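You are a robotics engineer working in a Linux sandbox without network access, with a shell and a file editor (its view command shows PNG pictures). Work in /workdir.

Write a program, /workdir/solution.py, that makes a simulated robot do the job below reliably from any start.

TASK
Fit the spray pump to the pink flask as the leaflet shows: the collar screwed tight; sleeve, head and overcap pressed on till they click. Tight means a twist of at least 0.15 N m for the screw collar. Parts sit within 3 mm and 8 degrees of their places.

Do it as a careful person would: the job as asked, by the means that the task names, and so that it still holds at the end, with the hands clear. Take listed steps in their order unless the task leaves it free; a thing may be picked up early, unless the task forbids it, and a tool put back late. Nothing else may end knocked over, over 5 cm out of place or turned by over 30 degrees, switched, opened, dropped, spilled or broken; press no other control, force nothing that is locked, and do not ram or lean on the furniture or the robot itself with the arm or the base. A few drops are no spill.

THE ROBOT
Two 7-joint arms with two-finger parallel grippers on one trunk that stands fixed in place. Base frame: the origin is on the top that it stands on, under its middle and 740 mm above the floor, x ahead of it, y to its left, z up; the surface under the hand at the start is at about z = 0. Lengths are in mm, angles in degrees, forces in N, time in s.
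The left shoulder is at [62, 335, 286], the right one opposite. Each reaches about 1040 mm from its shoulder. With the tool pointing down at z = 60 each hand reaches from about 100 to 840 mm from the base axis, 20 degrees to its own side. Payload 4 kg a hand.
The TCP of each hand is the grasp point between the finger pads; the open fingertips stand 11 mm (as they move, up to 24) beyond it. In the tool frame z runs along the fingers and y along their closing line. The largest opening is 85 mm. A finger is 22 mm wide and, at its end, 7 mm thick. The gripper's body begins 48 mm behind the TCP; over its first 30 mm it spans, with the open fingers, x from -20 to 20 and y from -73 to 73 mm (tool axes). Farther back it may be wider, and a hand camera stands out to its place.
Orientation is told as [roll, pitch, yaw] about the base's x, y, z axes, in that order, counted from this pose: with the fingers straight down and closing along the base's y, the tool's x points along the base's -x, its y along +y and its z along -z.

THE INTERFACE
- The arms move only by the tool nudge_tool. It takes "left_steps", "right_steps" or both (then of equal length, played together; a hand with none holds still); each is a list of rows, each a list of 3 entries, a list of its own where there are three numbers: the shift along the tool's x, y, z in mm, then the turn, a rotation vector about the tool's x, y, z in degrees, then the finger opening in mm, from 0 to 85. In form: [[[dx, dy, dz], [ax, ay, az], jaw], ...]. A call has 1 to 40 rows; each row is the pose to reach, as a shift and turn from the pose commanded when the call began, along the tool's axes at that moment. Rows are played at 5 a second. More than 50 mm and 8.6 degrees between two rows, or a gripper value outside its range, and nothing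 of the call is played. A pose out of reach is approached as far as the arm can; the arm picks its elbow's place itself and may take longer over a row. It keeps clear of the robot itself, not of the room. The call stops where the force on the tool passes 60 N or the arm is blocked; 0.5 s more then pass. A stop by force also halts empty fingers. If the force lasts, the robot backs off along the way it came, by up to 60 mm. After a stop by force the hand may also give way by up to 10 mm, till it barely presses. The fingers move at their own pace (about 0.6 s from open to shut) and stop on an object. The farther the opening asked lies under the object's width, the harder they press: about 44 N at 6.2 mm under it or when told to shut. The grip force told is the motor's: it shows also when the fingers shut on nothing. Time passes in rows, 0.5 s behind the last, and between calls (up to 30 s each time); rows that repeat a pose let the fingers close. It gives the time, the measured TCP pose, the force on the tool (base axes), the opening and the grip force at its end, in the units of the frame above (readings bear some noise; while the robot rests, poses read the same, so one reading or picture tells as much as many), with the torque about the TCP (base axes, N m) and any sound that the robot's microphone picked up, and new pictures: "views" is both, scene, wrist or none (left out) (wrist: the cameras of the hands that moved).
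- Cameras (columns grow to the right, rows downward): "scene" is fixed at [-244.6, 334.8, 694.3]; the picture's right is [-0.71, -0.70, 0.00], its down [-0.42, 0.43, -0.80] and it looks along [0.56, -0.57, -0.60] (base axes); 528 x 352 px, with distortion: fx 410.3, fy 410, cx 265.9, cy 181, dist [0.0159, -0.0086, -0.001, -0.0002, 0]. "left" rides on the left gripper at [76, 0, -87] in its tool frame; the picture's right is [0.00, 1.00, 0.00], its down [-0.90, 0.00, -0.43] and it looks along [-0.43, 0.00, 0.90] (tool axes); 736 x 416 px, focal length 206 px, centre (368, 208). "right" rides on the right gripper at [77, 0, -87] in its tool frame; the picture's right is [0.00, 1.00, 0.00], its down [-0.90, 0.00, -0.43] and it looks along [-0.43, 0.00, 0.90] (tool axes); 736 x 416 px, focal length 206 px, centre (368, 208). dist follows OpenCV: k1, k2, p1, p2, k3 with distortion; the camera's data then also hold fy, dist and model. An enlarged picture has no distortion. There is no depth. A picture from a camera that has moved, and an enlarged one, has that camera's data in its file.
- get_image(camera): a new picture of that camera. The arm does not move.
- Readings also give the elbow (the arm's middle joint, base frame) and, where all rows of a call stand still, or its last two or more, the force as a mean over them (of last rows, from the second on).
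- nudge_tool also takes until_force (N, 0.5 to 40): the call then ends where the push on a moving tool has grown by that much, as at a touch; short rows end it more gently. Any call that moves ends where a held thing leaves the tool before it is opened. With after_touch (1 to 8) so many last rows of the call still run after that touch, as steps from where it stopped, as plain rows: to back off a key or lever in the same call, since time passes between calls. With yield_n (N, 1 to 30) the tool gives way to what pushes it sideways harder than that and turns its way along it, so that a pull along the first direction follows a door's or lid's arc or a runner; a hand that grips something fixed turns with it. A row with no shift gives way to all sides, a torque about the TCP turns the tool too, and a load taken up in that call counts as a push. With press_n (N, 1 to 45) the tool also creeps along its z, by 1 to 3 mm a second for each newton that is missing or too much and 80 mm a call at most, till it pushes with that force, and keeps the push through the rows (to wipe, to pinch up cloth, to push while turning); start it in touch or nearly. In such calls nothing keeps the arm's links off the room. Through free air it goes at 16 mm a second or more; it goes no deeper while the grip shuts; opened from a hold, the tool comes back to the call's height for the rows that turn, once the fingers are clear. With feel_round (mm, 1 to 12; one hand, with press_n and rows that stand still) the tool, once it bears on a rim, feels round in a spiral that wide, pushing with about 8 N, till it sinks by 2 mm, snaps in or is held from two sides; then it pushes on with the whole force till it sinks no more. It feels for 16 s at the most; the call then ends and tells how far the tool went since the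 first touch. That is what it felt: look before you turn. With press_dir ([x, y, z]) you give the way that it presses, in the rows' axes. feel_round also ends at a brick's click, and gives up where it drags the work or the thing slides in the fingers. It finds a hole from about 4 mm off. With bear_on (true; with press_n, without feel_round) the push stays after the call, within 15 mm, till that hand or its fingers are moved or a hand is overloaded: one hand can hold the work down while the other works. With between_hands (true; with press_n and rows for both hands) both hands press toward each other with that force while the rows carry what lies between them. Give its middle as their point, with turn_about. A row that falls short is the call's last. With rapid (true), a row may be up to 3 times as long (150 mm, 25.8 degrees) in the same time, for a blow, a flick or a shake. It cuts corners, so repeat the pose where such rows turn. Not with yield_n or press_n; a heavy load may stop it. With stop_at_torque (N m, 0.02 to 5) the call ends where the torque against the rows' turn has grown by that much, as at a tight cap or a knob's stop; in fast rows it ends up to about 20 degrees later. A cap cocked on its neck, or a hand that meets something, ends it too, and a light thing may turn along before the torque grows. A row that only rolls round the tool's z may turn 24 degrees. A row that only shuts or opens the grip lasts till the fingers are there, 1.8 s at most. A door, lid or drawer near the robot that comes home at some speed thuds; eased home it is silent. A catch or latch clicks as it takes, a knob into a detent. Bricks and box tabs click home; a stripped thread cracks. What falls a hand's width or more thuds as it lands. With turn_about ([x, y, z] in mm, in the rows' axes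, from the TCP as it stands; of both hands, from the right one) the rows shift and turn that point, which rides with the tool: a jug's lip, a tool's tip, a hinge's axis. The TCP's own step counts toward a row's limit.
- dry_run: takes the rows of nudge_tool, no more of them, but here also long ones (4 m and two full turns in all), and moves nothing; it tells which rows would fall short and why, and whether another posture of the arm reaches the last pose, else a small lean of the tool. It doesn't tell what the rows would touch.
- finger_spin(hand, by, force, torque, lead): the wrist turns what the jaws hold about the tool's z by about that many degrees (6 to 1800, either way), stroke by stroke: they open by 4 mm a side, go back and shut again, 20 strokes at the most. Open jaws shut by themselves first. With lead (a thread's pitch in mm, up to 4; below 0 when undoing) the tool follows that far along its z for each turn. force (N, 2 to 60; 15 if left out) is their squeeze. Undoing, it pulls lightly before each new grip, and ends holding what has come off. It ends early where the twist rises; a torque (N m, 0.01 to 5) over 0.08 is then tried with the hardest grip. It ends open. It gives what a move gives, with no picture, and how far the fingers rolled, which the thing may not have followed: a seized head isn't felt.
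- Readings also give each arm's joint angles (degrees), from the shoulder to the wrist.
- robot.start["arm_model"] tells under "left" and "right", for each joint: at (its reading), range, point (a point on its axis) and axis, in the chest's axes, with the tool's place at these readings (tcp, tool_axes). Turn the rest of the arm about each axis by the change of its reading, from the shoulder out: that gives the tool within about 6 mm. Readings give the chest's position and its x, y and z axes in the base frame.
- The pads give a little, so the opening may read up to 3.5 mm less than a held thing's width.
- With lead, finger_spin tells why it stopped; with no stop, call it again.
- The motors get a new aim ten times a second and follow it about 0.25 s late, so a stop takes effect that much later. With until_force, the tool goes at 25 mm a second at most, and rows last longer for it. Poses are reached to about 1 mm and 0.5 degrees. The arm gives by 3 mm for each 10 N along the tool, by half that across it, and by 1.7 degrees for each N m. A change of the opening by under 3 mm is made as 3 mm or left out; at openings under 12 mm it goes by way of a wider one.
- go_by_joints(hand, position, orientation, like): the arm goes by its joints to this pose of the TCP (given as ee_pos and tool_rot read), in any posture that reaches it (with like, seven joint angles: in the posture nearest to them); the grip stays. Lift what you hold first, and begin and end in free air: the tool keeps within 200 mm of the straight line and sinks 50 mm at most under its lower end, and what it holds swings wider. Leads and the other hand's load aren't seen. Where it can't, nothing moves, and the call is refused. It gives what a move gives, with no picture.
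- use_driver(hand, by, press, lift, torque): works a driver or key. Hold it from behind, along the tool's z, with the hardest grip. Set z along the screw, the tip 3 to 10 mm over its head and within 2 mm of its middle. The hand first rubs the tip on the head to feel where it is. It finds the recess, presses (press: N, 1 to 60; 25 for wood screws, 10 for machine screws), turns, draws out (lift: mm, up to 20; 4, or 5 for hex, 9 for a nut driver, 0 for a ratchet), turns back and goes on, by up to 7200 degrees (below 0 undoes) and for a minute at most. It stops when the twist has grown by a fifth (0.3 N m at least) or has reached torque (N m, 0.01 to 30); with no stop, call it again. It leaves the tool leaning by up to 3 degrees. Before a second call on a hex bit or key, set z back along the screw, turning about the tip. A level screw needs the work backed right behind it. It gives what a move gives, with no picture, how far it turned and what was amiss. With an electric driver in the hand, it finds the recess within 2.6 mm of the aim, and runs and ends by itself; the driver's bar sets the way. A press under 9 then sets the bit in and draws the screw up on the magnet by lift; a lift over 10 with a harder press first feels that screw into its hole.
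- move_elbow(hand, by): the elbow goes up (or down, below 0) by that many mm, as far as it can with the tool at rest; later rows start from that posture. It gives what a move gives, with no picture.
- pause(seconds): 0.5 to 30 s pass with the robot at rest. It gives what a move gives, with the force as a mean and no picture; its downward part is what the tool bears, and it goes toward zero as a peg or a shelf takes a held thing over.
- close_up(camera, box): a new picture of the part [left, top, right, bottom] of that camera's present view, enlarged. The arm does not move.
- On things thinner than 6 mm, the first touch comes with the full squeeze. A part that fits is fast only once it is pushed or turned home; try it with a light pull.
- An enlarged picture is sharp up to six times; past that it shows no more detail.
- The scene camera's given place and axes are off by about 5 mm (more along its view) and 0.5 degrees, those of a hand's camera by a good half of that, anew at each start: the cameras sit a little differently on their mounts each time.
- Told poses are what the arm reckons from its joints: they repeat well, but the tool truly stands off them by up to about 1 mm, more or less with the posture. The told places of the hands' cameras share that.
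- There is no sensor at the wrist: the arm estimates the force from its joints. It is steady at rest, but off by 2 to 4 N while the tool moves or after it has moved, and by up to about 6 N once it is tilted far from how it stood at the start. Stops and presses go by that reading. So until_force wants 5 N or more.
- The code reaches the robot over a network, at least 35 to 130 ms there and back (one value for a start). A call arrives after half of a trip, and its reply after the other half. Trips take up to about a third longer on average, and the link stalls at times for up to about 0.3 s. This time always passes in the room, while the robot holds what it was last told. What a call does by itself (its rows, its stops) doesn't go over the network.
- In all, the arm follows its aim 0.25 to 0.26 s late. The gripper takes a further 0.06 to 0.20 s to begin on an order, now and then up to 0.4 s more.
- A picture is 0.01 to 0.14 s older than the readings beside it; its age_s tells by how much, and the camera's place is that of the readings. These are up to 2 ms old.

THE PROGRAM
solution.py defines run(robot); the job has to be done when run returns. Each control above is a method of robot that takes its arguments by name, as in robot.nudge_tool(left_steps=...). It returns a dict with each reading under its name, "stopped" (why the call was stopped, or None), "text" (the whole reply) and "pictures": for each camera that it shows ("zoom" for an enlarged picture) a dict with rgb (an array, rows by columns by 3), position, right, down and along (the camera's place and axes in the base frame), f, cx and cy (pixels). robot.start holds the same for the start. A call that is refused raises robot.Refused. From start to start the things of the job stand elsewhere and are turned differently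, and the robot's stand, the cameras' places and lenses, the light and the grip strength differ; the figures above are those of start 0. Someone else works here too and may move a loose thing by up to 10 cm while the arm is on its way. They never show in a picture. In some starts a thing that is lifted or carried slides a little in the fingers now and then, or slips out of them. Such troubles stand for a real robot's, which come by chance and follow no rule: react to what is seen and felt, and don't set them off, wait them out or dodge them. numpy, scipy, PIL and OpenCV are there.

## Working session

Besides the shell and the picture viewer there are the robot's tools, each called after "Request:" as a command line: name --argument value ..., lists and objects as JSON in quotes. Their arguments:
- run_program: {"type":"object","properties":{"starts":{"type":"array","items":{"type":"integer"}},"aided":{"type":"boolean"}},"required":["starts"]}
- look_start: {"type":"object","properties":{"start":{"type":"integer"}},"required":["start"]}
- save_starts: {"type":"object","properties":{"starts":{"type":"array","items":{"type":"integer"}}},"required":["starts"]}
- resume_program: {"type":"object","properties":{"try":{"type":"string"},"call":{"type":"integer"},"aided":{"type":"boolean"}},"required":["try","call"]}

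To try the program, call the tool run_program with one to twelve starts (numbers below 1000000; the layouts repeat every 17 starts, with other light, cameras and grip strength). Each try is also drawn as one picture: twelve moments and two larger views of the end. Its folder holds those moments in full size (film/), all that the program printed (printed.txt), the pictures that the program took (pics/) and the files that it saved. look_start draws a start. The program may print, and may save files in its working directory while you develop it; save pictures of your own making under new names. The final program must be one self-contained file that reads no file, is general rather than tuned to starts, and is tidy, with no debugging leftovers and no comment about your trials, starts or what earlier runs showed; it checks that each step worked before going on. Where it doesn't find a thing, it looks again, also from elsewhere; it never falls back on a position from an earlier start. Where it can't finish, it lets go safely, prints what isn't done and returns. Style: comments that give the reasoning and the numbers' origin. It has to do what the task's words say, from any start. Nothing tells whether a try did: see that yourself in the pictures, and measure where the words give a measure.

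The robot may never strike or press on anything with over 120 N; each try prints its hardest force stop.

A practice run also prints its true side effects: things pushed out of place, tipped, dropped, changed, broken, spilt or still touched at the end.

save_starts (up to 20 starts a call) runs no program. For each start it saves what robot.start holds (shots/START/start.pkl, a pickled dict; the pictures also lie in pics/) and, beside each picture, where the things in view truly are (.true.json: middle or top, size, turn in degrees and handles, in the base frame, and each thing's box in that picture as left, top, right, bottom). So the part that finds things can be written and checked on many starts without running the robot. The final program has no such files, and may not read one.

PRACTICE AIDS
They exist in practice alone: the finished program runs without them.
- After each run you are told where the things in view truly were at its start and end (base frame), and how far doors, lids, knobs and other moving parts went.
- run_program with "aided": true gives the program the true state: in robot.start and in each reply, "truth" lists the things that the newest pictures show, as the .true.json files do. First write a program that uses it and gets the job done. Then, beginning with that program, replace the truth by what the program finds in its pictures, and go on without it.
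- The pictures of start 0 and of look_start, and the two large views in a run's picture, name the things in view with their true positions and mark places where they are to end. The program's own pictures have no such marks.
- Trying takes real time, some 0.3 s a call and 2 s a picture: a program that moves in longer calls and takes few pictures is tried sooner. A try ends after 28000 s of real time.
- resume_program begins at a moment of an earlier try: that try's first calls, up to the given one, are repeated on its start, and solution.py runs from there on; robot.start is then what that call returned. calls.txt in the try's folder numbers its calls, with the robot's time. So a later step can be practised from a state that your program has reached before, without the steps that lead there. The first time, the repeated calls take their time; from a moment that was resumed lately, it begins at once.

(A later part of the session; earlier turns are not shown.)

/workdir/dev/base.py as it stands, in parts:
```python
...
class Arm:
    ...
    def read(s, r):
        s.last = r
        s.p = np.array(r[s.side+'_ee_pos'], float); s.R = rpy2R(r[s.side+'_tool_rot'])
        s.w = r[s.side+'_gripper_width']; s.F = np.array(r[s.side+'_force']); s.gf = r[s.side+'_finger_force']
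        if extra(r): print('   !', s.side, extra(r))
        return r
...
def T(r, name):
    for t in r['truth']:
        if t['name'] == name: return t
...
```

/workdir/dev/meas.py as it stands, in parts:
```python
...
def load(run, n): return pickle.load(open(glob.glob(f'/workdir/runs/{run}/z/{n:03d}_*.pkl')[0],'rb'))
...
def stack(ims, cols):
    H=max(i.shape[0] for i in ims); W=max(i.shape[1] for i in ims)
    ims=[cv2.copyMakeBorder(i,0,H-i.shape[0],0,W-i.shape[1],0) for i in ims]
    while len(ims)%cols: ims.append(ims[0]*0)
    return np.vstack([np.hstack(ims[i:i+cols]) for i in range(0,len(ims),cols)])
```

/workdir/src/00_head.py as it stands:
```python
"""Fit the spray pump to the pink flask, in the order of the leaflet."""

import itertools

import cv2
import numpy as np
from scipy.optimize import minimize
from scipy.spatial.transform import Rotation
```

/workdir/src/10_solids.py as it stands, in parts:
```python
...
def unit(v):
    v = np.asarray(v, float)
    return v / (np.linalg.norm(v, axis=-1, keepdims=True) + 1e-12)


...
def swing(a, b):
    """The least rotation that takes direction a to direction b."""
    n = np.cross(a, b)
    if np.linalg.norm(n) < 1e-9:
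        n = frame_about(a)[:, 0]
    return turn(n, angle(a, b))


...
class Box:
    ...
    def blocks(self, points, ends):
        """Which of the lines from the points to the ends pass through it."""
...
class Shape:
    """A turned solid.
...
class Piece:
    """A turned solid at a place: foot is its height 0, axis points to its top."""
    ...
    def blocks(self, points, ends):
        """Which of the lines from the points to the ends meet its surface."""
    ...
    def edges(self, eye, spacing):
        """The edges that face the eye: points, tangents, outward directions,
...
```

View /workdir/pics/m.png

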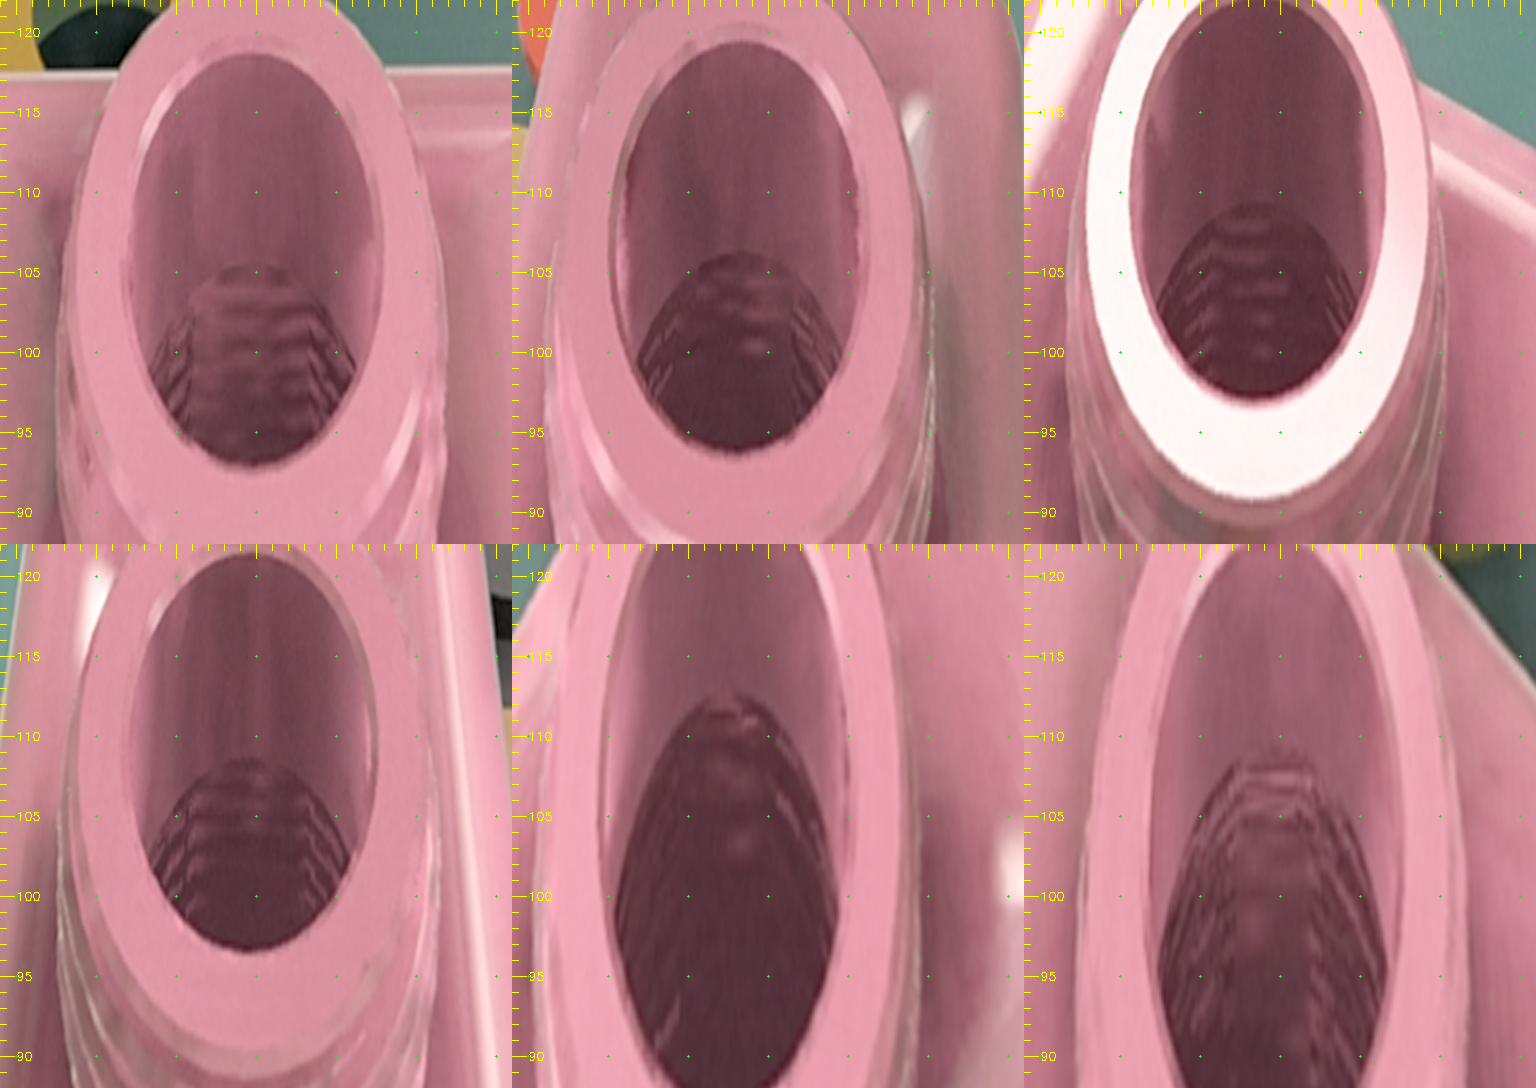

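```bash
cd /workdir; cat > src/30_sight.py <<'E'


# ---------------------------------------------------------------------------
# Fitting solids to pictures
# ---------------------------------------------------------------------------

class View:
    """A picture with its camera; solids are the things known to hide others in it."""

    def __init__(self, rgb, eye, axes, focal, centre, solids=()):
        self.rgb, self.eye, self.axes = rgb, eye, axes
        self.focal, self.centre, self.solids = focal, np.array(centre, float), list(solids)
        self.cache = {}

    def but(self, **changes):
        view = copy.copy(self)
        view.__dict__.update(changes)
        return view

    def corrected(self, error):
        """With the camera shifted (mm) and turned (degrees) along its own axes."""
        spin = Rotation.from_rotvec(error[3:], degrees=True).as_matrix()
        return self.but(eye=self.eye + self.axes @ error[:3], axes=self.axes @ spin)

    def repainted(self, rgb):
        return self.but(rgb=rgb, cache={})

    def project(self, points):
        q = (np.asarray(points, float) - self.eye) @ self.axes
        return q[..., :2] / np.maximum(q[..., 2:], 1.0) * self.focal + self.centre

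    def ray(self, pixel):
        return unit(self.axes @ np.append((np.asarray(pixel) - self.centre) / self.focal, 1))

    def on_level(self, pixel, z):
        ray = self.ray(pixel)
        return self.eye + ray * (z - self.eye[2]) / min(ray[2], -1e-3)

    def scale(self, point):
        """Pixels to the millimetre at a point."""
        return self.focal / max((point - self.eye) @ self.axes[:, 2], 1.0)

    def holds(self, pixels, border=0):
        size = np.array(self.rgb.shape[1::-1])
        return ((pixels >= border) & (pixels <= size - 1 - border)).all(-1)

    def hidden(self, points):
        out = np.zeros(len(points), bool)
        for solid in self.solids:
            out |= solid.blocks(points, self.eye)
        return out

    def shrunk(self, by):
        key = ("shrunk", by)
        if key not in self.cache:
            h, w = self.rgb.shape[:2]
            whole = self.rgb[:h - h % by, :w - w % by].astype(np.float32)
            self.cache[key] = cv2.resize(whole, (w // by, h // by), interpolation=cv2.INTER_AREA), {}
        rgb, cache = self.cache[key]
        return self.but(rgb=rgb, cache=cache, focal=self.focal / by,
                        centre=(self.centre + 0.5) / by - 0.5)

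    def edge_field(self):
        """Per pixel, the cosine and sine of twice the edge's direction, scaled to
        about 1 on any clear edge. A matching edge so counts for a fit, a crossing
        one against it, and clutter for nothing."""
        if "edges" not in self.cache:
            # The square root lifts the edges of dark things.
            image = cv2.GaussianBlur(np.sqrt(self.rgb.astype(np.float32) + 4), (0, 0), 1.0)
            gx, gy = (cv2.Sobel(image, cv2.CV_32F, *d, scale=1 / 8) for d in ((1, 0), (0, 1)))
            xx, yy, xy = (gx * gx).sum(2), (gy * gy).sum(2), (gx * gy).sum(2)
            # Most of a picture is plain, so its median gradient is the grain.
            grain = 6 * np.median(xx + yy) + 0.03 ** 2
            peak = cv2.dilate(xx + yy, np.ones((5, 5), np.uint8)) + grain
            self.cache["edges"] = np.dstack([(xx - yy) / peak, 2 * xy / peak])
        return self.cache["edges"]


class Trace:
    """The edges of a piece as a view should show them."""

    def __init__(self, view, piece, spacing):
        points, tangents, outward, weight, outline = piece.edges(view.eye, spacing)
        pixels = view.project(points)
        keep = view.holds(pixels, 2) & ~view.hidden(points + 0.3 * outward)
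        self.view, self.piece = view, piece
        self.points, self.pixels, self.outline = points[keep], pixels[keep], outline[keep]
        along = view.project(self.points + 0.1 * tangents[keep]) - self.pixels
        # An edge counts by the length that it shows, in mm.
        shown = np.linalg.norm(along, axis=1) / (0.1 * view.scale(piece.centre))
        self.weight = weight[keep] * np.minimum(shown, 1) * spacing
        self.normals = unit(along[:, ::-1] * [1, -1])
        nx, ny = self.normals.T
        self.doubled = np.column_stack([nx * nx - ny * ny, 2 * nx * ny])

    def response(self, offsets):
        """How well the picture has each edge at these offsets (px) across it."""
        at = (self.pixels[:, None] + offsets[:, None] * self.normals[:, None]).astype(np.float32)
        field = cv2.remap(self.view.edge_field(), at, None, cv2.INTER_LINEAR)
        return (field * self.doubled[:, None]).sum(2)

    def misses(self, reach):
        """How far off (px) the best edge within reach lies, and how clear it is."""
        offsets = np.arange(-reach - 0.5, reach + 0.6, 0.5)
        response = self.response(offsets)
        best = 1 + np.argmax((response * np.exp(-0.5 * (offsets / reach) ** 2))[:, 1:-1], axis=1)
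        before, peak, after = (response[np.arange(len(best)), best + i] for i in (-1, 0, 1))
        between = (after - before) / np.maximum(4 * peak - 2 * before - 2 * after, 1e-3)
        return offsets[best] + 0.5 * np.clip(between, -1, 1), np.maximum(peak, 0)

    def shift_scores(self, reach):
        """The summed response for every shift of the whole trace by up to reach px."""
        field = np.pad(self.view.edge_field(), ((reach, reach), (reach, reach), (0, 0)))
        scores = np.zeros((2 * reach + 1, 2 * reach + 1), np.float32)
        factors = (self.doubled * self.weight[:, None]).astype(np.float32)
        for (u, v), factor in zip(np.rint(self.pixels).astype(int), factors):
            scores += field[v:v + 2 * reach + 1, u:u + 2 * reach + 1] @ factor
        return cv2.GaussianBlur(scores, (0, 0), 0.7)


def at_scale(view, piece, millimetres):
    """The view, shrunk till a pixel spans about so much at the piece."""
    return view.shrunk(max(1, int(round(view.scale(piece.centre) * millimetres))))


def spacing_for(piece):
    return float(np.clip(piece.shape.size / 35, 0.5, 1.2))


def search(views, piece, shifts, cost=0.0):
    """The best of the given shifts of a piece, by all views together, and its score."""
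    total = np.zeros(len(shifts)) - cost
    for view in views:
        view = at_scale(view, piece, 0.35)
        trace = Trace(view, piece, 1.3 * spacing_for(piece))
        moves = view.project(piece.centre + shifts) - view.project(piece.centre)
        reach = int(np.abs(moves).max()) + 2
        at = (moves + reach).astype(np.float32)[:, None]
        chunks = np.array_split(at, len(at) // 30000 + 1)
        scores = trace.shift_scores(reach)
        total += np.concatenate([cv2.remap(scores, c, None, cv2.INTER_LINEAR)[:, 0] for c in chunks])
        total -= CHANCE * trace.weight.sum()
    best = int(np.argmax(total))
    return Piece(piece.shape, piece.foot + shifts[best], piece.axis), float(total[best])


def refine(scene, spread, start=None, reaches=(0.9, 0.6, 0.4, 0.3, 0.3)):
    """Gauss-Newton fit of some numbers to the edges in the pictures.

    scene(numbers) gives pairs of a view and a piece. The numbers are expected
    at zero, give or take the spread; reaches are in mm.
    """
    spread = np.asarray(spread, float)
    x = np.zeros(len(spread)) if start is None else np.array(start, float)
    for reach in reaches:
        normal, pull = np.diag(spread ** -2), -x * spread ** -2
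        varied = [scene(x + 0.01 * step) for step in np.eye(len(x))]
        for i, (view, piece) in enumerate(scene(x)):
            small = at_scale(view, piece, 0.15)
            trace = Trace(small, piece, spacing_for(piece))
            if not len(trace.points):
                continue
            scale = small.scale(piece.centre)
            miss, clear = trace.misses(max(reach * scale, 1.5))
            miss /= scale
            base, slopes = view.project(trace.points), []
            for other_view, other in (pairs[i] for pairs in varied):
                moved = other.foot + (trace.points - piece.foot) @ swing(piece.axis, other.axis).T
                slopes.append(((other_view.project(moved) - base) * trace.normals).sum(1))
            slopes = np.array(slopes).T / (0.01 * view.scale(piece.centre))
            # A millimetre of clear edge is good to about 0.4 mm; strays fade out.
            weight = trace.weight * clear / (1 + (2 * miss / reach) ** 2) / 0.4 ** 2
            normal += slopes.T @ (slopes * weight[:, None])
            pull += slopes.T @ (miss * weight)
        x += np.linalg.solve(normal, pull)
    return x


def support(views, piece):
    """The share of a piece's edges that the views show, and a score for comparing
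    poses, in which an edge that is missing counts against."""
    found = expected = 0.0
    for view in views:
        small = at_scale(view, piece, 0.2)
        trace = Trace(small, piece, spacing_for(piece))
        if len(trace.points):
            slack = max(0.2 * small.scale(piece.centre), 0.8)
            found += trace.weight @ trace.response(np.linspace(-slack, slack, 5)).max(1)
            expected += trace.weight.sum()
    return found / max(expected, 8.0), found - 1.5 * CHANCE * expected


def nudged(piece, x, axes=np.eye(3)):
    """The piece, shifted by x[:3] along the axes and tipped by x[3:5] about its middle."""
    across = unit(axes[:, 1] - piece.axis * (axes[:, 1] @ piece.axis))
    if not across.any():
        across = axes[:, 0]
    tip = x[3] * across + x[4] * np.cross(piece.axis, across)
    axis = Rotation.from_rotvec(tip, degrees=True).apply(piece.axis)
    return Piece(piece.shape, piece.centre + axes @ x[:3] - piece.shape.middle * axis, axis)


def grid(*spans, step):
    ranges = [np.linspace(-span, span, 2 * int(span / step) + 1) * (span >= step) for span in spans]
    return np.stack(np.meshgrid(*ranges), -1).reshape(-1, len(spans))
E
sed -i 's/^import itertools/import copy\nimport itertools/' src/00_head.py
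cat >> dev/meas.py <<'E'
CHANCE=0.2
exec(open('/workdir/src/30_sight.py').read())
def V(z, cal=np.zeros(6)):
    return View(z['rgb'], z['position'], np.array([z['right'], z['down'], z['along']]).T, z['f'], [z['cx']-.5, z['cy']-.5]).corrected(np.array(cal,float))
def draw(view, pieces, box=None, k=1):
    im = (255*(view.rgb[..., ::-1]/255.)**0.7).astype('u1').copy()
    if k!=1: im = cv2.resize(im, None, fx=k, fy=k, interpolation=cv2.INTER_CUBIC)
    for p in pieces:
        t = Trace(view, p, 0.8)
        for uv, o in zip(t.pixels, t.outline): cv2.circle(im, tuple(np.rint(((uv+.5)*k-.5)*8).astype(int)), 6, (0,255,0) if o else (0,255,255), -1, cv2.LINE_AA, 3)
    if box:
        c = (view.project(pieces[0].centre)*k).astype(int); im = cv2.getRectSubPix(im, (box, box), tuple(map(float,c)))
    return im
E
cd dev; cat > t1.py <<'E'
from meas import *
def neck(rb=7.5, rc=8.1, ro=10.6): return Shape([(11.2,-2,0),(11.2,-0.6,0),(ro,0,.4),(rc,0,.3),(rb,-.6,1),(rb,-13,0),(9,-13,0),(9,-2,0)])
zs=[load('009_start10',n) for n in range(6)]
vs=[V(z) for z in zs]
F=np.array([350.,0,108]); N=neck()
# coarse: per view
pts=[]
for v in vs:
    p,s=search([v],Piece(N,F),grid(6,6,0,step=.25)); x=refine(lambda x:[(v,nudged(p,np.r_[x,0,0,0]))],[2,2]); p=nudged(p,np.r_[x,0,0,0]); pts.append(v.project(p.foot)); print(p.foot,s,support([v],p))
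from scipy.optimize import least_squares
sp=np.array([3,3,3,.3,.3,.3,5,5])
def res(x): return np.concatenate([(v.corrected(x[:6]).project(F+[x[6],x[7],0])-u)/v.scale(F)/.2 for v,u in zip(vs,pts)]+[x/sp])
r=least_squares(res,np.zeros(8)); print(r.x, r.fun[:12]*.2, np.sqrt(np.diag(np.linalg.inv(r.jac.T@r.jac))))
cal=r.x[:6]; F2=F+[*r.x[6:],0]
for rb in (7.3,7.4,7.5,7.6,7.7,7.8): print(rb, support([v.corrected(cal) for v in vs],Piece(neck(rb),F2)))
np.save('calL10.npy',cal)
ims=[draw(v.corrected(cal),[Piece(N,F2)],box=400) for v in vs]
cv2.imwrite('/workdir/pics/m.png',stack(ims,3))
E
python3 t1.py
```

```text
[349.93   0.19 108.  ] 31.744457895114863 (np.float64(0.5339569055191947), np.float64(41.528284524209596))
[347.99  -0.05 108.  ] 29.366402451511426 (np.float64(0.5122883274946702), np.float64(37.70182254073388))
[348.59  -2.09 108.  ] 40.83564939196051 (np.float64(0.571352277754004), np.float64(48.18099647088309))
[350.13  -1.69 108.  ] 20.186996070321356 (np.float64(0.44381456385328183), np.float64(25.511741584997793))
[348.13  -1.95 108.  ] 33.39277658861434 (np.float64(0.5606776152099874), np.float64(47.5300238664578))
[348.72  -0.17 108.  ] 35.7415269432732 (np.float64(0.5674061709831102), np.float64(48.76664091289621))
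[-0.79 -0.92  2.49 -0.17 -0.08 -0.02 -0.92 -0.93] [-0.14  0.01  0.09 -0.18  0.1  -0.01 -0.04  0.1  -0.28  0.04  0.26  0.03] [0.53 0.8  1.68 0.25 0.18 0.27 0.09 0.09]
7.3 (np.float64(0.5164186266559523), np.float64(230.60777167131357))
7.4 (np.float64(0.5242483915523568), np.float64(239.04867482645642))
7.5 (np.float64(0.5262074126557135), np.float64(243.0001946361806))
7.6 (np.float64(0.5234626034975519), np.float64(241.89310540388254))
7.7 (np.float64(0.5151448322090048), np.float64(234.6587728835051))
7.8 (np.float64(0.5129203754356386), np.float64(239.04196566818956))
```

View /workdir/pics/m.png

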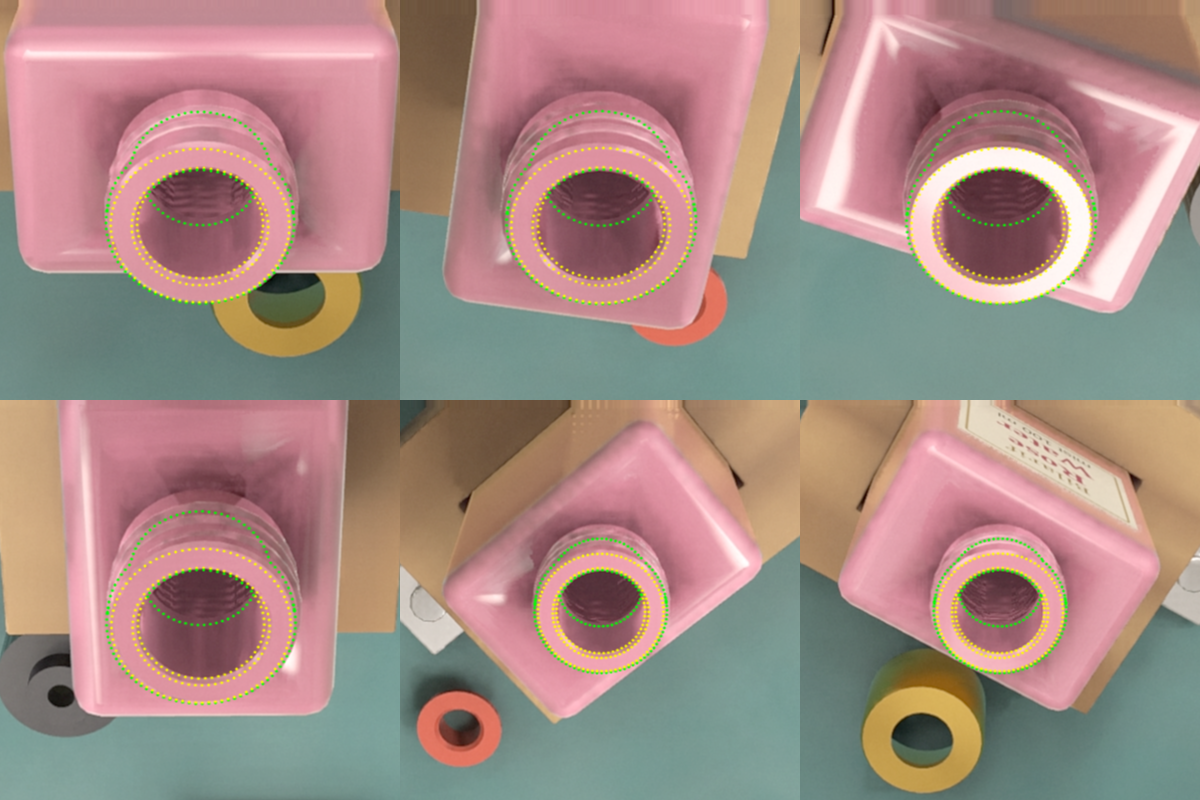

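```bash
cd /workdir; ls; ls dev src runs
```

```text
dev
layouts.txt
pics
runs
shots
solution.py
src
start0
dev:
base.py
calL10.npy
meas.py
mont.py
t1.py
truth.py
x1.py

runs:
002_start1
003_start0
004_start0
005_start0
006_start0
007_start0
008_start0
009_start10
010_start10
011_start0
011_start10
012_start10
013_start10

src:
00_head.py
10_solids.py
30_sight.py
```

```bash
cd /workdir; cat src/00_head.py src/10_solids.py src/30_sight.py
```

```text
"""Fit the spray pump to the pink flask, in the order of the leaflet."""

import copy
import itertools

import cv2
import numpy as np
from scipy.optimize import minimize
from scipy.spatial.transform import Rotation


# ---------------------------------------------------------------------------
# Solids
# ---------------------------------------------------------------------------

UP = np.array([0.0, 0.0, 1.0])


def unit(v):
    v = np.asarray(v, float)
    return v / (np.linalg.norm(v, axis=-1, keepdims=True) + 1e-12)


def turn(axis, degrees):
    """Rotation matrix about an axis."""
    return Rotation.from_rotvec(unit(axis) * degrees, degrees=True).as_matrix()


def angle(a, b):
    return float(np.degrees(np.arccos(np.clip(unit(a) @ unit(b), -1, 1))))


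def heading(degrees, elevation=0.0):
    a, e = np.radians(degrees), np.radians(elevation)
    return np.array([np.cos(a) * np.cos(e), np.sin(a) * np.cos(e), np.sin(e)])


def azimuth(v):
    return float(np.degrees(np.arctan2(v[1], v[0])))


def wrap(degrees):
    return (degrees + 180.0) % 360.0 - 180.0


def swing(a, b):
    """The least rotation that takes direction a to direction b."""
    n = np.cross(a, b)
    if np.linalg.norm(n) < 1e-9:
        n = frame_about(a)[:, 0]
    return turn(n, angle(a, b))


def frame_about(z):
    """Some right-handed frame (columns) whose third axis is z."""
    x = unit(np.cross(UP if abs(z[2]) < 0.9 else [0.0, 1.0, 0.0], z))
    return np.column_stack([x, np.cross(z, x), z])


class Box:
    """A block, given by its least and greatest corner in a frame of its own."""

    def __init__(self, low, high, origin=(0, 0, 0), axes=np.eye(3)):
        low, high = np.array(low, float), np.array(high, float)
        self.axes = axes
        self.half = np.abs(high - low) / 2
        self.centre = np.asarray(origin, float) + axes @ (low + high) / 2

    def moved(self, origin, axes):
        return Box(-self.half, self.half, origin + axes @ self.centre, axes @ self.axes)

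    def corners(self):
        signs = np.array(list(itertools.product((-1, 1), repeat=3)))
        return self.centre + (signs * self.half) @ self.axes.T

    def distance(self, points):
        q = np.abs((points - self.centre) @ self.axes) - self.half
        return np.linalg.norm(np.maximum(q, 0), axis=-1) + np.minimum(q.max(-1), 0)

    def blocks(self, points, ends):
        """Which of the lines from the points to the ends pass through it."""
        o = (points - self.centre) @ self.axes
        d = (ends - points) @ self.axes + 1e-12
        t0, t1 = (-self.half - o) / d, (self.half - o) / d
        enter, leave = np.minimum(t0, t1).max(-1), np.maximum(t0, t1).min(-1)
        return (enter < leave) & (leave > 0) & (enter < 1)


class Shape:
    """A turned solid.

    The profile is a closed line of (radius, height, weight) that runs up the
    outside and down the inside. The weight tells how plainly the ring at that
    corner shows where it is no outline.
    """

    def __init__(self, profile):
        profile = np.array(profile, float)
        self.start, self.weight = profile[:, :2], profile[:, 2]
        self.end = np.roll(self.start, -1, axis=0)
        along = unit(self.end - self.start)
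        self.normal = np.column_stack([along[:, 1], -along[:, 0]])
        self.radius = self.start[:, 0].max()
        self.low, self.high = self.start[:, 1].min(), self.start[:, 1].max()
        self.middle = (self.low + self.high) / 2
        self.size = np.hypot(2 * self.radius, self.high - self.low)
        self.outer = (self.normal[:, 0] > 0.3) & (self.start[:, 0] + self.end[:, 0] > 0)


class Piece:
    """A turned solid at a place: foot is its height 0, axis points to its top."""

    def __init__(self, shape, foot, axis=UP):
        self.shape, self.foot, self.axis = shape, np.array(foot, float), unit(axis)

    def at(self, height):
        return self.foot + height * self.axis

    @property
    def centre(self):
        return self.at(self.shape.middle)

    @property
    def tilt(self):
        return angle(self.axis, UP)

    def moved(self, origin, axes):
        return Piece(self.shape, origin + axes @ self.foot, axes @ self.axis)

    def seen_from(self, origin, axes):
        return Piece(self.shape, axes.T @ (self.foot - origin), axes.T @ self.axis)

    def rings(self, count=12):
        """Points round each corner of the profile."""
        a = np.arange(count) * 2 * np.pi / count
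        ring = np.column_stack([np.cos(a), np.sin(a), 0 * a]) @ frame_about(self.axis).T
        return np.concatenate([self.at(h) + r * ring for r, h in self.shape.start if r > 0])

    def distance(self, points):
        """Distance to its outside, taken as a stack of cylinders."""
        h = (points - self.foot) @ self.axis
        r = np.sqrt(np.maximum(((points - self.foot) ** 2).sum(-1) - h * h, 0))
        best = np.full(h.shape, np.inf)
        shape = self.shape
        for (r0, h0), (r1, h1) in zip(shape.start[shape.outer], shape.end[shape.outer]):
            dr, dh = r - max(r0, r1), np.maximum(h0 - h, h - h1)
            outside = np.hypot(np.maximum(dr, 0), np.maximum(dh, 0))
            best = np.minimum(best, outside + np.minimum(np.maximum(dr, dh), 0))
        return best

    def blocks(self, points, ends):
        """Which of the lines from the points to the ends meet its surface."""
        axes = frame_about(self.axis)
        o, d = (points - self.foot) @ axes, (ends - points) @ axes + 1e-12
        oo, od, dd = [(u[:, :2] * v[:, :2]).sum(1)[:, None] for u, v in ((o, o), (o, d), (d, d))]
        oz, dz = o[:, 2:], d[:, 2:]
        (r0, h0), (r1, h1) = self.shape.start.T, self.shape.end.T
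        flat = h0 == h1
        t = (h0[flat] - oz) / dz
        r = np.sqrt(np.maximum(oo + 2 * t * od + t * t * dd, 0))
        hit = ((t > 0) & (t < 1) & ((r - r0[flat]) * (r - r1[flat]) < 0)).any(1)
        # On a cone the radius is linear in the height, which makes a quadratic in t.
        r0, h0, r1, h1 = (v[~flat & (r0 + r1 > 0)] for v in (r0, h0, r1, h1))
        slope = (r1 - r0) / (h1 - h0)
        k0, k1 = r0 + slope * (oz - h0), slope * dz
        a, b, c = dd - k1 * k1 + 1e-12, od - k0 * k1, oo - k0 * k0
        real = b * b > a * c
        root = np.sqrt(np.where(real, b * b - a * c, 0))
        for t in ((-b - root) / a, (-b + root) / a):
            h = oz + t * dz
            hit |= (real & (t > 0) & (t < 1) & ((h - h0) * (h - h1) < 0)).any(1)
        return hit

    def edges(self, eye, spacing):
        """The edges that face the eye: points, tangents, outward directions,
        weights, and whether each is part of the outline."""
        shape, axes = self.shape, frame_about(self.axis)
        e = (eye - self.foot) @ axes
        toward, reach = np.arctan2(e[1], e[0]), np.hypot(e[0], e[1]) + 1e-9
        rows = []
        corner_normal = unit(shape.normal + np.roll(shape.normal, 1, axis=0))
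        for (r, h), (nr, nh), weight in zip(shape.start, corner_normal, shape.weight):
            if r > 0:
                n = max(10, int(2 * np.pi * r / spacing))
                a = toward + (np.arange(n) + 0.5) * 2 * np.pi / n
                c, s, one = np.cos(a), np.sin(a), np.ones(n)
                rows.append(np.column_stack([r * c, r * s, h * one, -s, c, 0 * one,
                                             nr * c, nr * s, nh * one, weight * one]))
        for i in np.flatnonzero(shape.outer):
            (r0, h0), (r1, h1), (nr, nh) = shape.start[i], shape.end[i], shape.normal[i]
            # A cone's side lines are where its surface lies edge-on to the eye.
            cos = (r0 - nh / nr * (e[2] - h0)) / reach
            n = int(np.hypot(r1 - r0, h1 - h0) / spacing)
            if abs(cos) < 1 and n:
                k, one = (np.arange(n) + 0.5) / n, np.ones(n)
                r, h = r0 + k * (r1 - r0), h0 + k * (h1 - h0)
                for a in (toward - np.arccos(cos), toward + np.arccos(cos)):
                    c, s = np.cos(a) * one, np.sin(a) * one
                    rows.append(np.column_stack([r * c, r * s, h, -nh * c, -nh * s, nr * one,
                                                 nr * c, nr * s, nh * one, 0.7 * one]))
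        rows = np.concatenate(rows)
        points, tangents, outward = (rows[:, i:i + 3] @ axes.T for i in (0, 3, 6))
        points += self.foot
        lifted = points + 0.05 * outward
        keep = ~self.blocks(lifted, eye)
        lifted = lifted[keep]
        outline = ~self.blocks(lifted, 2 * lifted - eye)
        weight = np.where(outline, 1.0, rows[keep, 9])
        used = weight > 0
        return (points[keep][used], tangents[keep][used], outward[keep][used],
                weight[used], outline[used])


# ---------------------------------------------------------------------------
# Fitting solids to pictures
# ---------------------------------------------------------------------------

class View:
    """A picture with its camera; solids are the things known to hide others in it."""

    def __init__(self, rgb, eye, axes, focal, centre, solids=()):
        self.rgb, self.eye, self.axes = rgb, eye, axes
        self.focal, self.centre, self.solids = focal, np.array(centre, float), list(solids)
        self.cache = {}

    def but(self, **changes):
        view = copy.copy(self)
        view.__dict__.update(changes)
        return view

    def corrected(self, error):
        """With the camera shifted (mm) and turned (degrees) along its own axes."""
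        spin = Rotation.from_rotvec(error[3:], degrees=True).as_matrix()
        return self.but(eye=self.eye + self.axes @ error[:3], axes=self.axes @ spin)

    def repainted(self, rgb):
        return self.but(rgb=rgb, cache={})

    def project(self, points):
        q = (np.asarray(points, float) - self.eye) @ self.axes
        return q[..., :2] / np.maximum(q[..., 2:], 1.0) * self.focal + self.centre

    def ray(self, pixel):
        return unit(self.axes @ np.append((np.asarray(pixel) - self.centre) / self.focal, 1))

    def on_level(self, pixel, z):
        ray = self.ray(pixel)
        return self.eye + ray * (z - self.eye[2]) / min(ray[2], -1e-3)

    def scale(self, point):
        """Pixels to the millimetre at a point."""
        return self.focal / max((point - self.eye) @ self.axes[:, 2], 1.0)

    def holds(self, pixels, border=0):
        size = np.array(self.rgb.shape[1::-1])
        return ((pixels >= border) & (pixels <= size - 1 - border)).all(-1)

    def hidden(self, points):
        out = np.zeros(len(points), bool)
        for solid in self.solids:
            out |= solid.blocks(points, self.eye)
        return out

    def shrunk(self, by):
        key = ("shrunk", by)
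        if key not in self.cache:
            h, w = self.rgb.shape[:2]
            whole = self.rgb[:h - h % by, :w - w % by].astype(np.float32)
            self.cache[key] = cv2.resize(whole, (w // by, h // by), interpolation=cv2.INTER_AREA), {}
        rgb, cache = self.cache[key]
        return self.but(rgb=rgb, cache=cache, focal=self.focal / by,
                        centre=(self.centre + 0.5) / by - 0.5)

    def edge_field(self):
        """Per pixel, the cosine and sine of twice the edge's direction, scaled to
        about 1 on any clear edge. A matching edge so counts for a fit, a crossing
        one against it, and clutter for nothing."""
        if "edges" not in self.cache:
            # The square root lifts the edges of dark things.
            image = cv2.GaussianBlur(np.sqrt(self.rgb.astype(np.float32) + 4), (0, 0), 1.0)
            gx, gy = (cv2.Sobel(image, cv2.CV_32F, *d, scale=1 / 8) for d in ((1, 0), (0, 1)))
            xx, yy, xy = (gx * gx).sum(2), (gy * gy).sum(2), (gx * gy).sum(2)
            # Most of a picture is plain, so its median gradient is the grain.
            grain = 6 * np.median(xx + yy) + 0.03 ** 2
            peak = cv2.dilate(xx + yy, np.ones((5, 5), np.uint8)) + grain
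            self.cache["edges"] = np.dstack([(xx - yy) / peak, 2 * xy / peak])
        return self.cache["edges"]


class Trace:
    """The edges of a piece as a view should show them."""

    def __init__(self, view, piece, spacing):
        points, tangents, outward, weight, outline = piece.edges(view.eye, spacing)
        pixels = view.project(points)
        keep = view.holds(pixels, 2) & ~view.hidden(points + 0.3 * outward)
        self.view, self.piece = view, piece
        self.points, self.pixels, self.outline = points[keep], pixels[keep], outline[keep]
        along = view.project(self.points + 0.1 * tangents[keep]) - self.pixels
        # An edge counts by the length that it shows, in mm.
        shown = np.linalg.norm(along, axis=1) / (0.1 * view.scale(piece.centre))
        self.weight = weight[keep] * np.minimum(shown, 1) * spacing
        self.normals = unit(along[:, ::-1] * [1, -1])
        nx, ny = self.normals.T
        self.doubled = np.column_stack([nx * nx - ny * ny, 2 * nx * ny])

    def response(self, offsets):
        """How well the picture has each edge at these offsets (px) across it."""
        at = (self.pixels[:, None] + offsets[:, None] * self.normals[:, None]).astype(np.float32)
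        field = cv2.remap(self.view.edge_field(), at, None, cv2.INTER_LINEAR)
        return (field * self.doubled[:, None]).sum(2)

    def misses(self, reach):
        """How far off (px) the best edge within reach lies, and how clear it is."""
        offsets = np.arange(-reach - 0.5, reach + 0.6, 0.5)
        response = self.response(offsets)
        best = 1 + np.argmax((response * np.exp(-0.5 * (offsets / reach) ** 2))[:, 1:-1], axis=1)
        before, peak, after = (response[np.arange(len(best)), best + i] for i in (-1, 0, 1))
        between = (after - before) / np.maximum(4 * peak - 2 * before - 2 * after, 1e-3)
        return offsets[best] + 0.5 * np.clip(between, -1, 1), np.maximum(peak, 0)

    def shift_scores(self, reach):
        """The summed response for every shift of the whole trace by up to reach px."""
        field = np.pad(self.view.edge_field(), ((reach, reach), (reach, reach), (0, 0)))
        scores = np.zeros((2 * reach + 1, 2 * reach + 1), np.float32)
        factors = (self.doubled * self.weight[:, None]).astype(np.float32)
        for (u, v), factor in zip(np.rint(self.pixels).astype(int), factors):
            scores += field[v:v + 2 * reach + 1, u:u + 2 * reach + 1] @ factor
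        return cv2.GaussianBlur(scores, (0, 0), 0.7)


def at_scale(view, piece, millimetres):
    """The view, shrunk till a pixel spans about so much at the piece."""
    return view.shrunk(max(1, int(round(view.scale(piece.centre) * millimetres))))


def spacing_for(piece):
    return float(np.clip(piece.shape.size / 35, 0.5, 1.2))


def search(views, piece, shifts, cost=0.0):
    """The best of the given shifts of a piece, by all views together, and its score."""
    total = np.zeros(len(shifts)) - cost
    for view in views:
        view = at_scale(view, piece, 0.35)
        trace = Trace(view, piece, 1.3 * spacing_for(piece))
        moves = view.project(piece.centre + shifts) - view.project(piece.centre)
        reach = int(np.abs(moves).max()) + 2
        at = (moves + reach).astype(np.float32)[:, None]
        chunks = np.array_split(at, len(at) // 30000 + 1)
        scores = trace.shift_scores(reach)
        total += np.concatenate([cv2.remap(scores, c, None, cv2.INTER_LINEAR)[:, 0] for c in chunks])
        total -= CHANCE * trace.weight.sum()
    best = int(np.argmax(total))
    return Piece(piece.shape, piece.foot + shifts[best], piece.axis), float(total[best])


def refine(scene, spread, start=None, reaches=(0.9, 0.6, 0.4, 0.3, 0.3)):
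    """Gauss-Newton fit of some numbers to the edges in the pictures.

    scene(numbers) gives pairs of a view and a piece. The numbers are expected
    at zero, give or take the spread; reaches are in mm.
    """
    spread = np.asarray(spread, float)
    x = np.zeros(len(spread)) if start is None else np.array(start, float)
    for reach in reaches:
        normal, pull = np.diag(spread ** -2), -x * spread ** -2
        varied = [scene(x + 0.01 * step) for step in np.eye(len(x))]
        for i, (view, piece) in enumerate(scene(x)):
            small = at_scale(view, piece, 0.15)
            trace = Trace(small, piece, spacing_for(piece))
            if not len(trace.points):
                continue
            scale = small.scale(piece.centre)
            miss, clear = trace.misses(max(reach * scale, 1.5))
            miss /= scale
            base, slopes = view.project(trace.points), []
            for other_view, other in (pairs[i] for pairs in varied):
                moved = other.foot + (trace.points - piece.foot) @ swing(piece.axis, other.axis).T
                slopes.append(((other_view.project(moved) - base) * trace.normals).sum(1))
            slopes = np.array(slopes).T / (0.01 * view.scale(piece.centre))
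            # A millimetre of clear edge is good to about 0.4 mm; strays fade out.
            weight = trace.weight * clear / (1 + (2 * miss / reach) ** 2) / 0.4 ** 2
            normal += slopes.T @ (slopes * weight[:, None])
            pull += slopes.T @ (miss * weight)
        x += np.linalg.solve(normal, pull)
    return x


def support(views, piece):
    """The share of a piece's edges that the views show, and a score for comparing
    poses, in which an edge that is missing counts against."""
    found = expected = 0.0
    for view in views:
        small = at_scale(view, piece, 0.2)
        trace = Trace(small, piece, spacing_for(piece))
        if len(trace.points):
            slack = max(0.2 * small.scale(piece.centre), 0.8)
            found += trace.weight @ trace.response(np.linspace(-slack, slack, 5)).max(1)
            expected += trace.weight.sum()
    return found / max(expected, 8.0), found - 1.5 * CHANCE * expected


def nudged(piece, x, axes=np.eye(3)):
    """The piece, shifted by x[:3] along the axes and tipped by x[3:5] about its middle."""
    across = unit(axes[:, 1] - piece.axis * (axes[:, 1] @ piece.axis))
    if not across.any():
        across = axes[:, 0]
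    tip = x[3] * across + x[4] * np.cross(piece.axis, across)
    axis = Rotation.from_rotvec(tip, degrees=True).apply(piece.axis)
    return Piece(piece.shape, piece.centre + axes @ x[:3] - piece.shape.middle * axis, axis)


def grid(*spans, step):
    ranges = [np.linspace(-span, span, 2 * int(span / step) + 1) * (span >= step) for span in spans]
    return np.stack(np.meshgrid(*ranges), -1).reshape(-1, len(spans))
```

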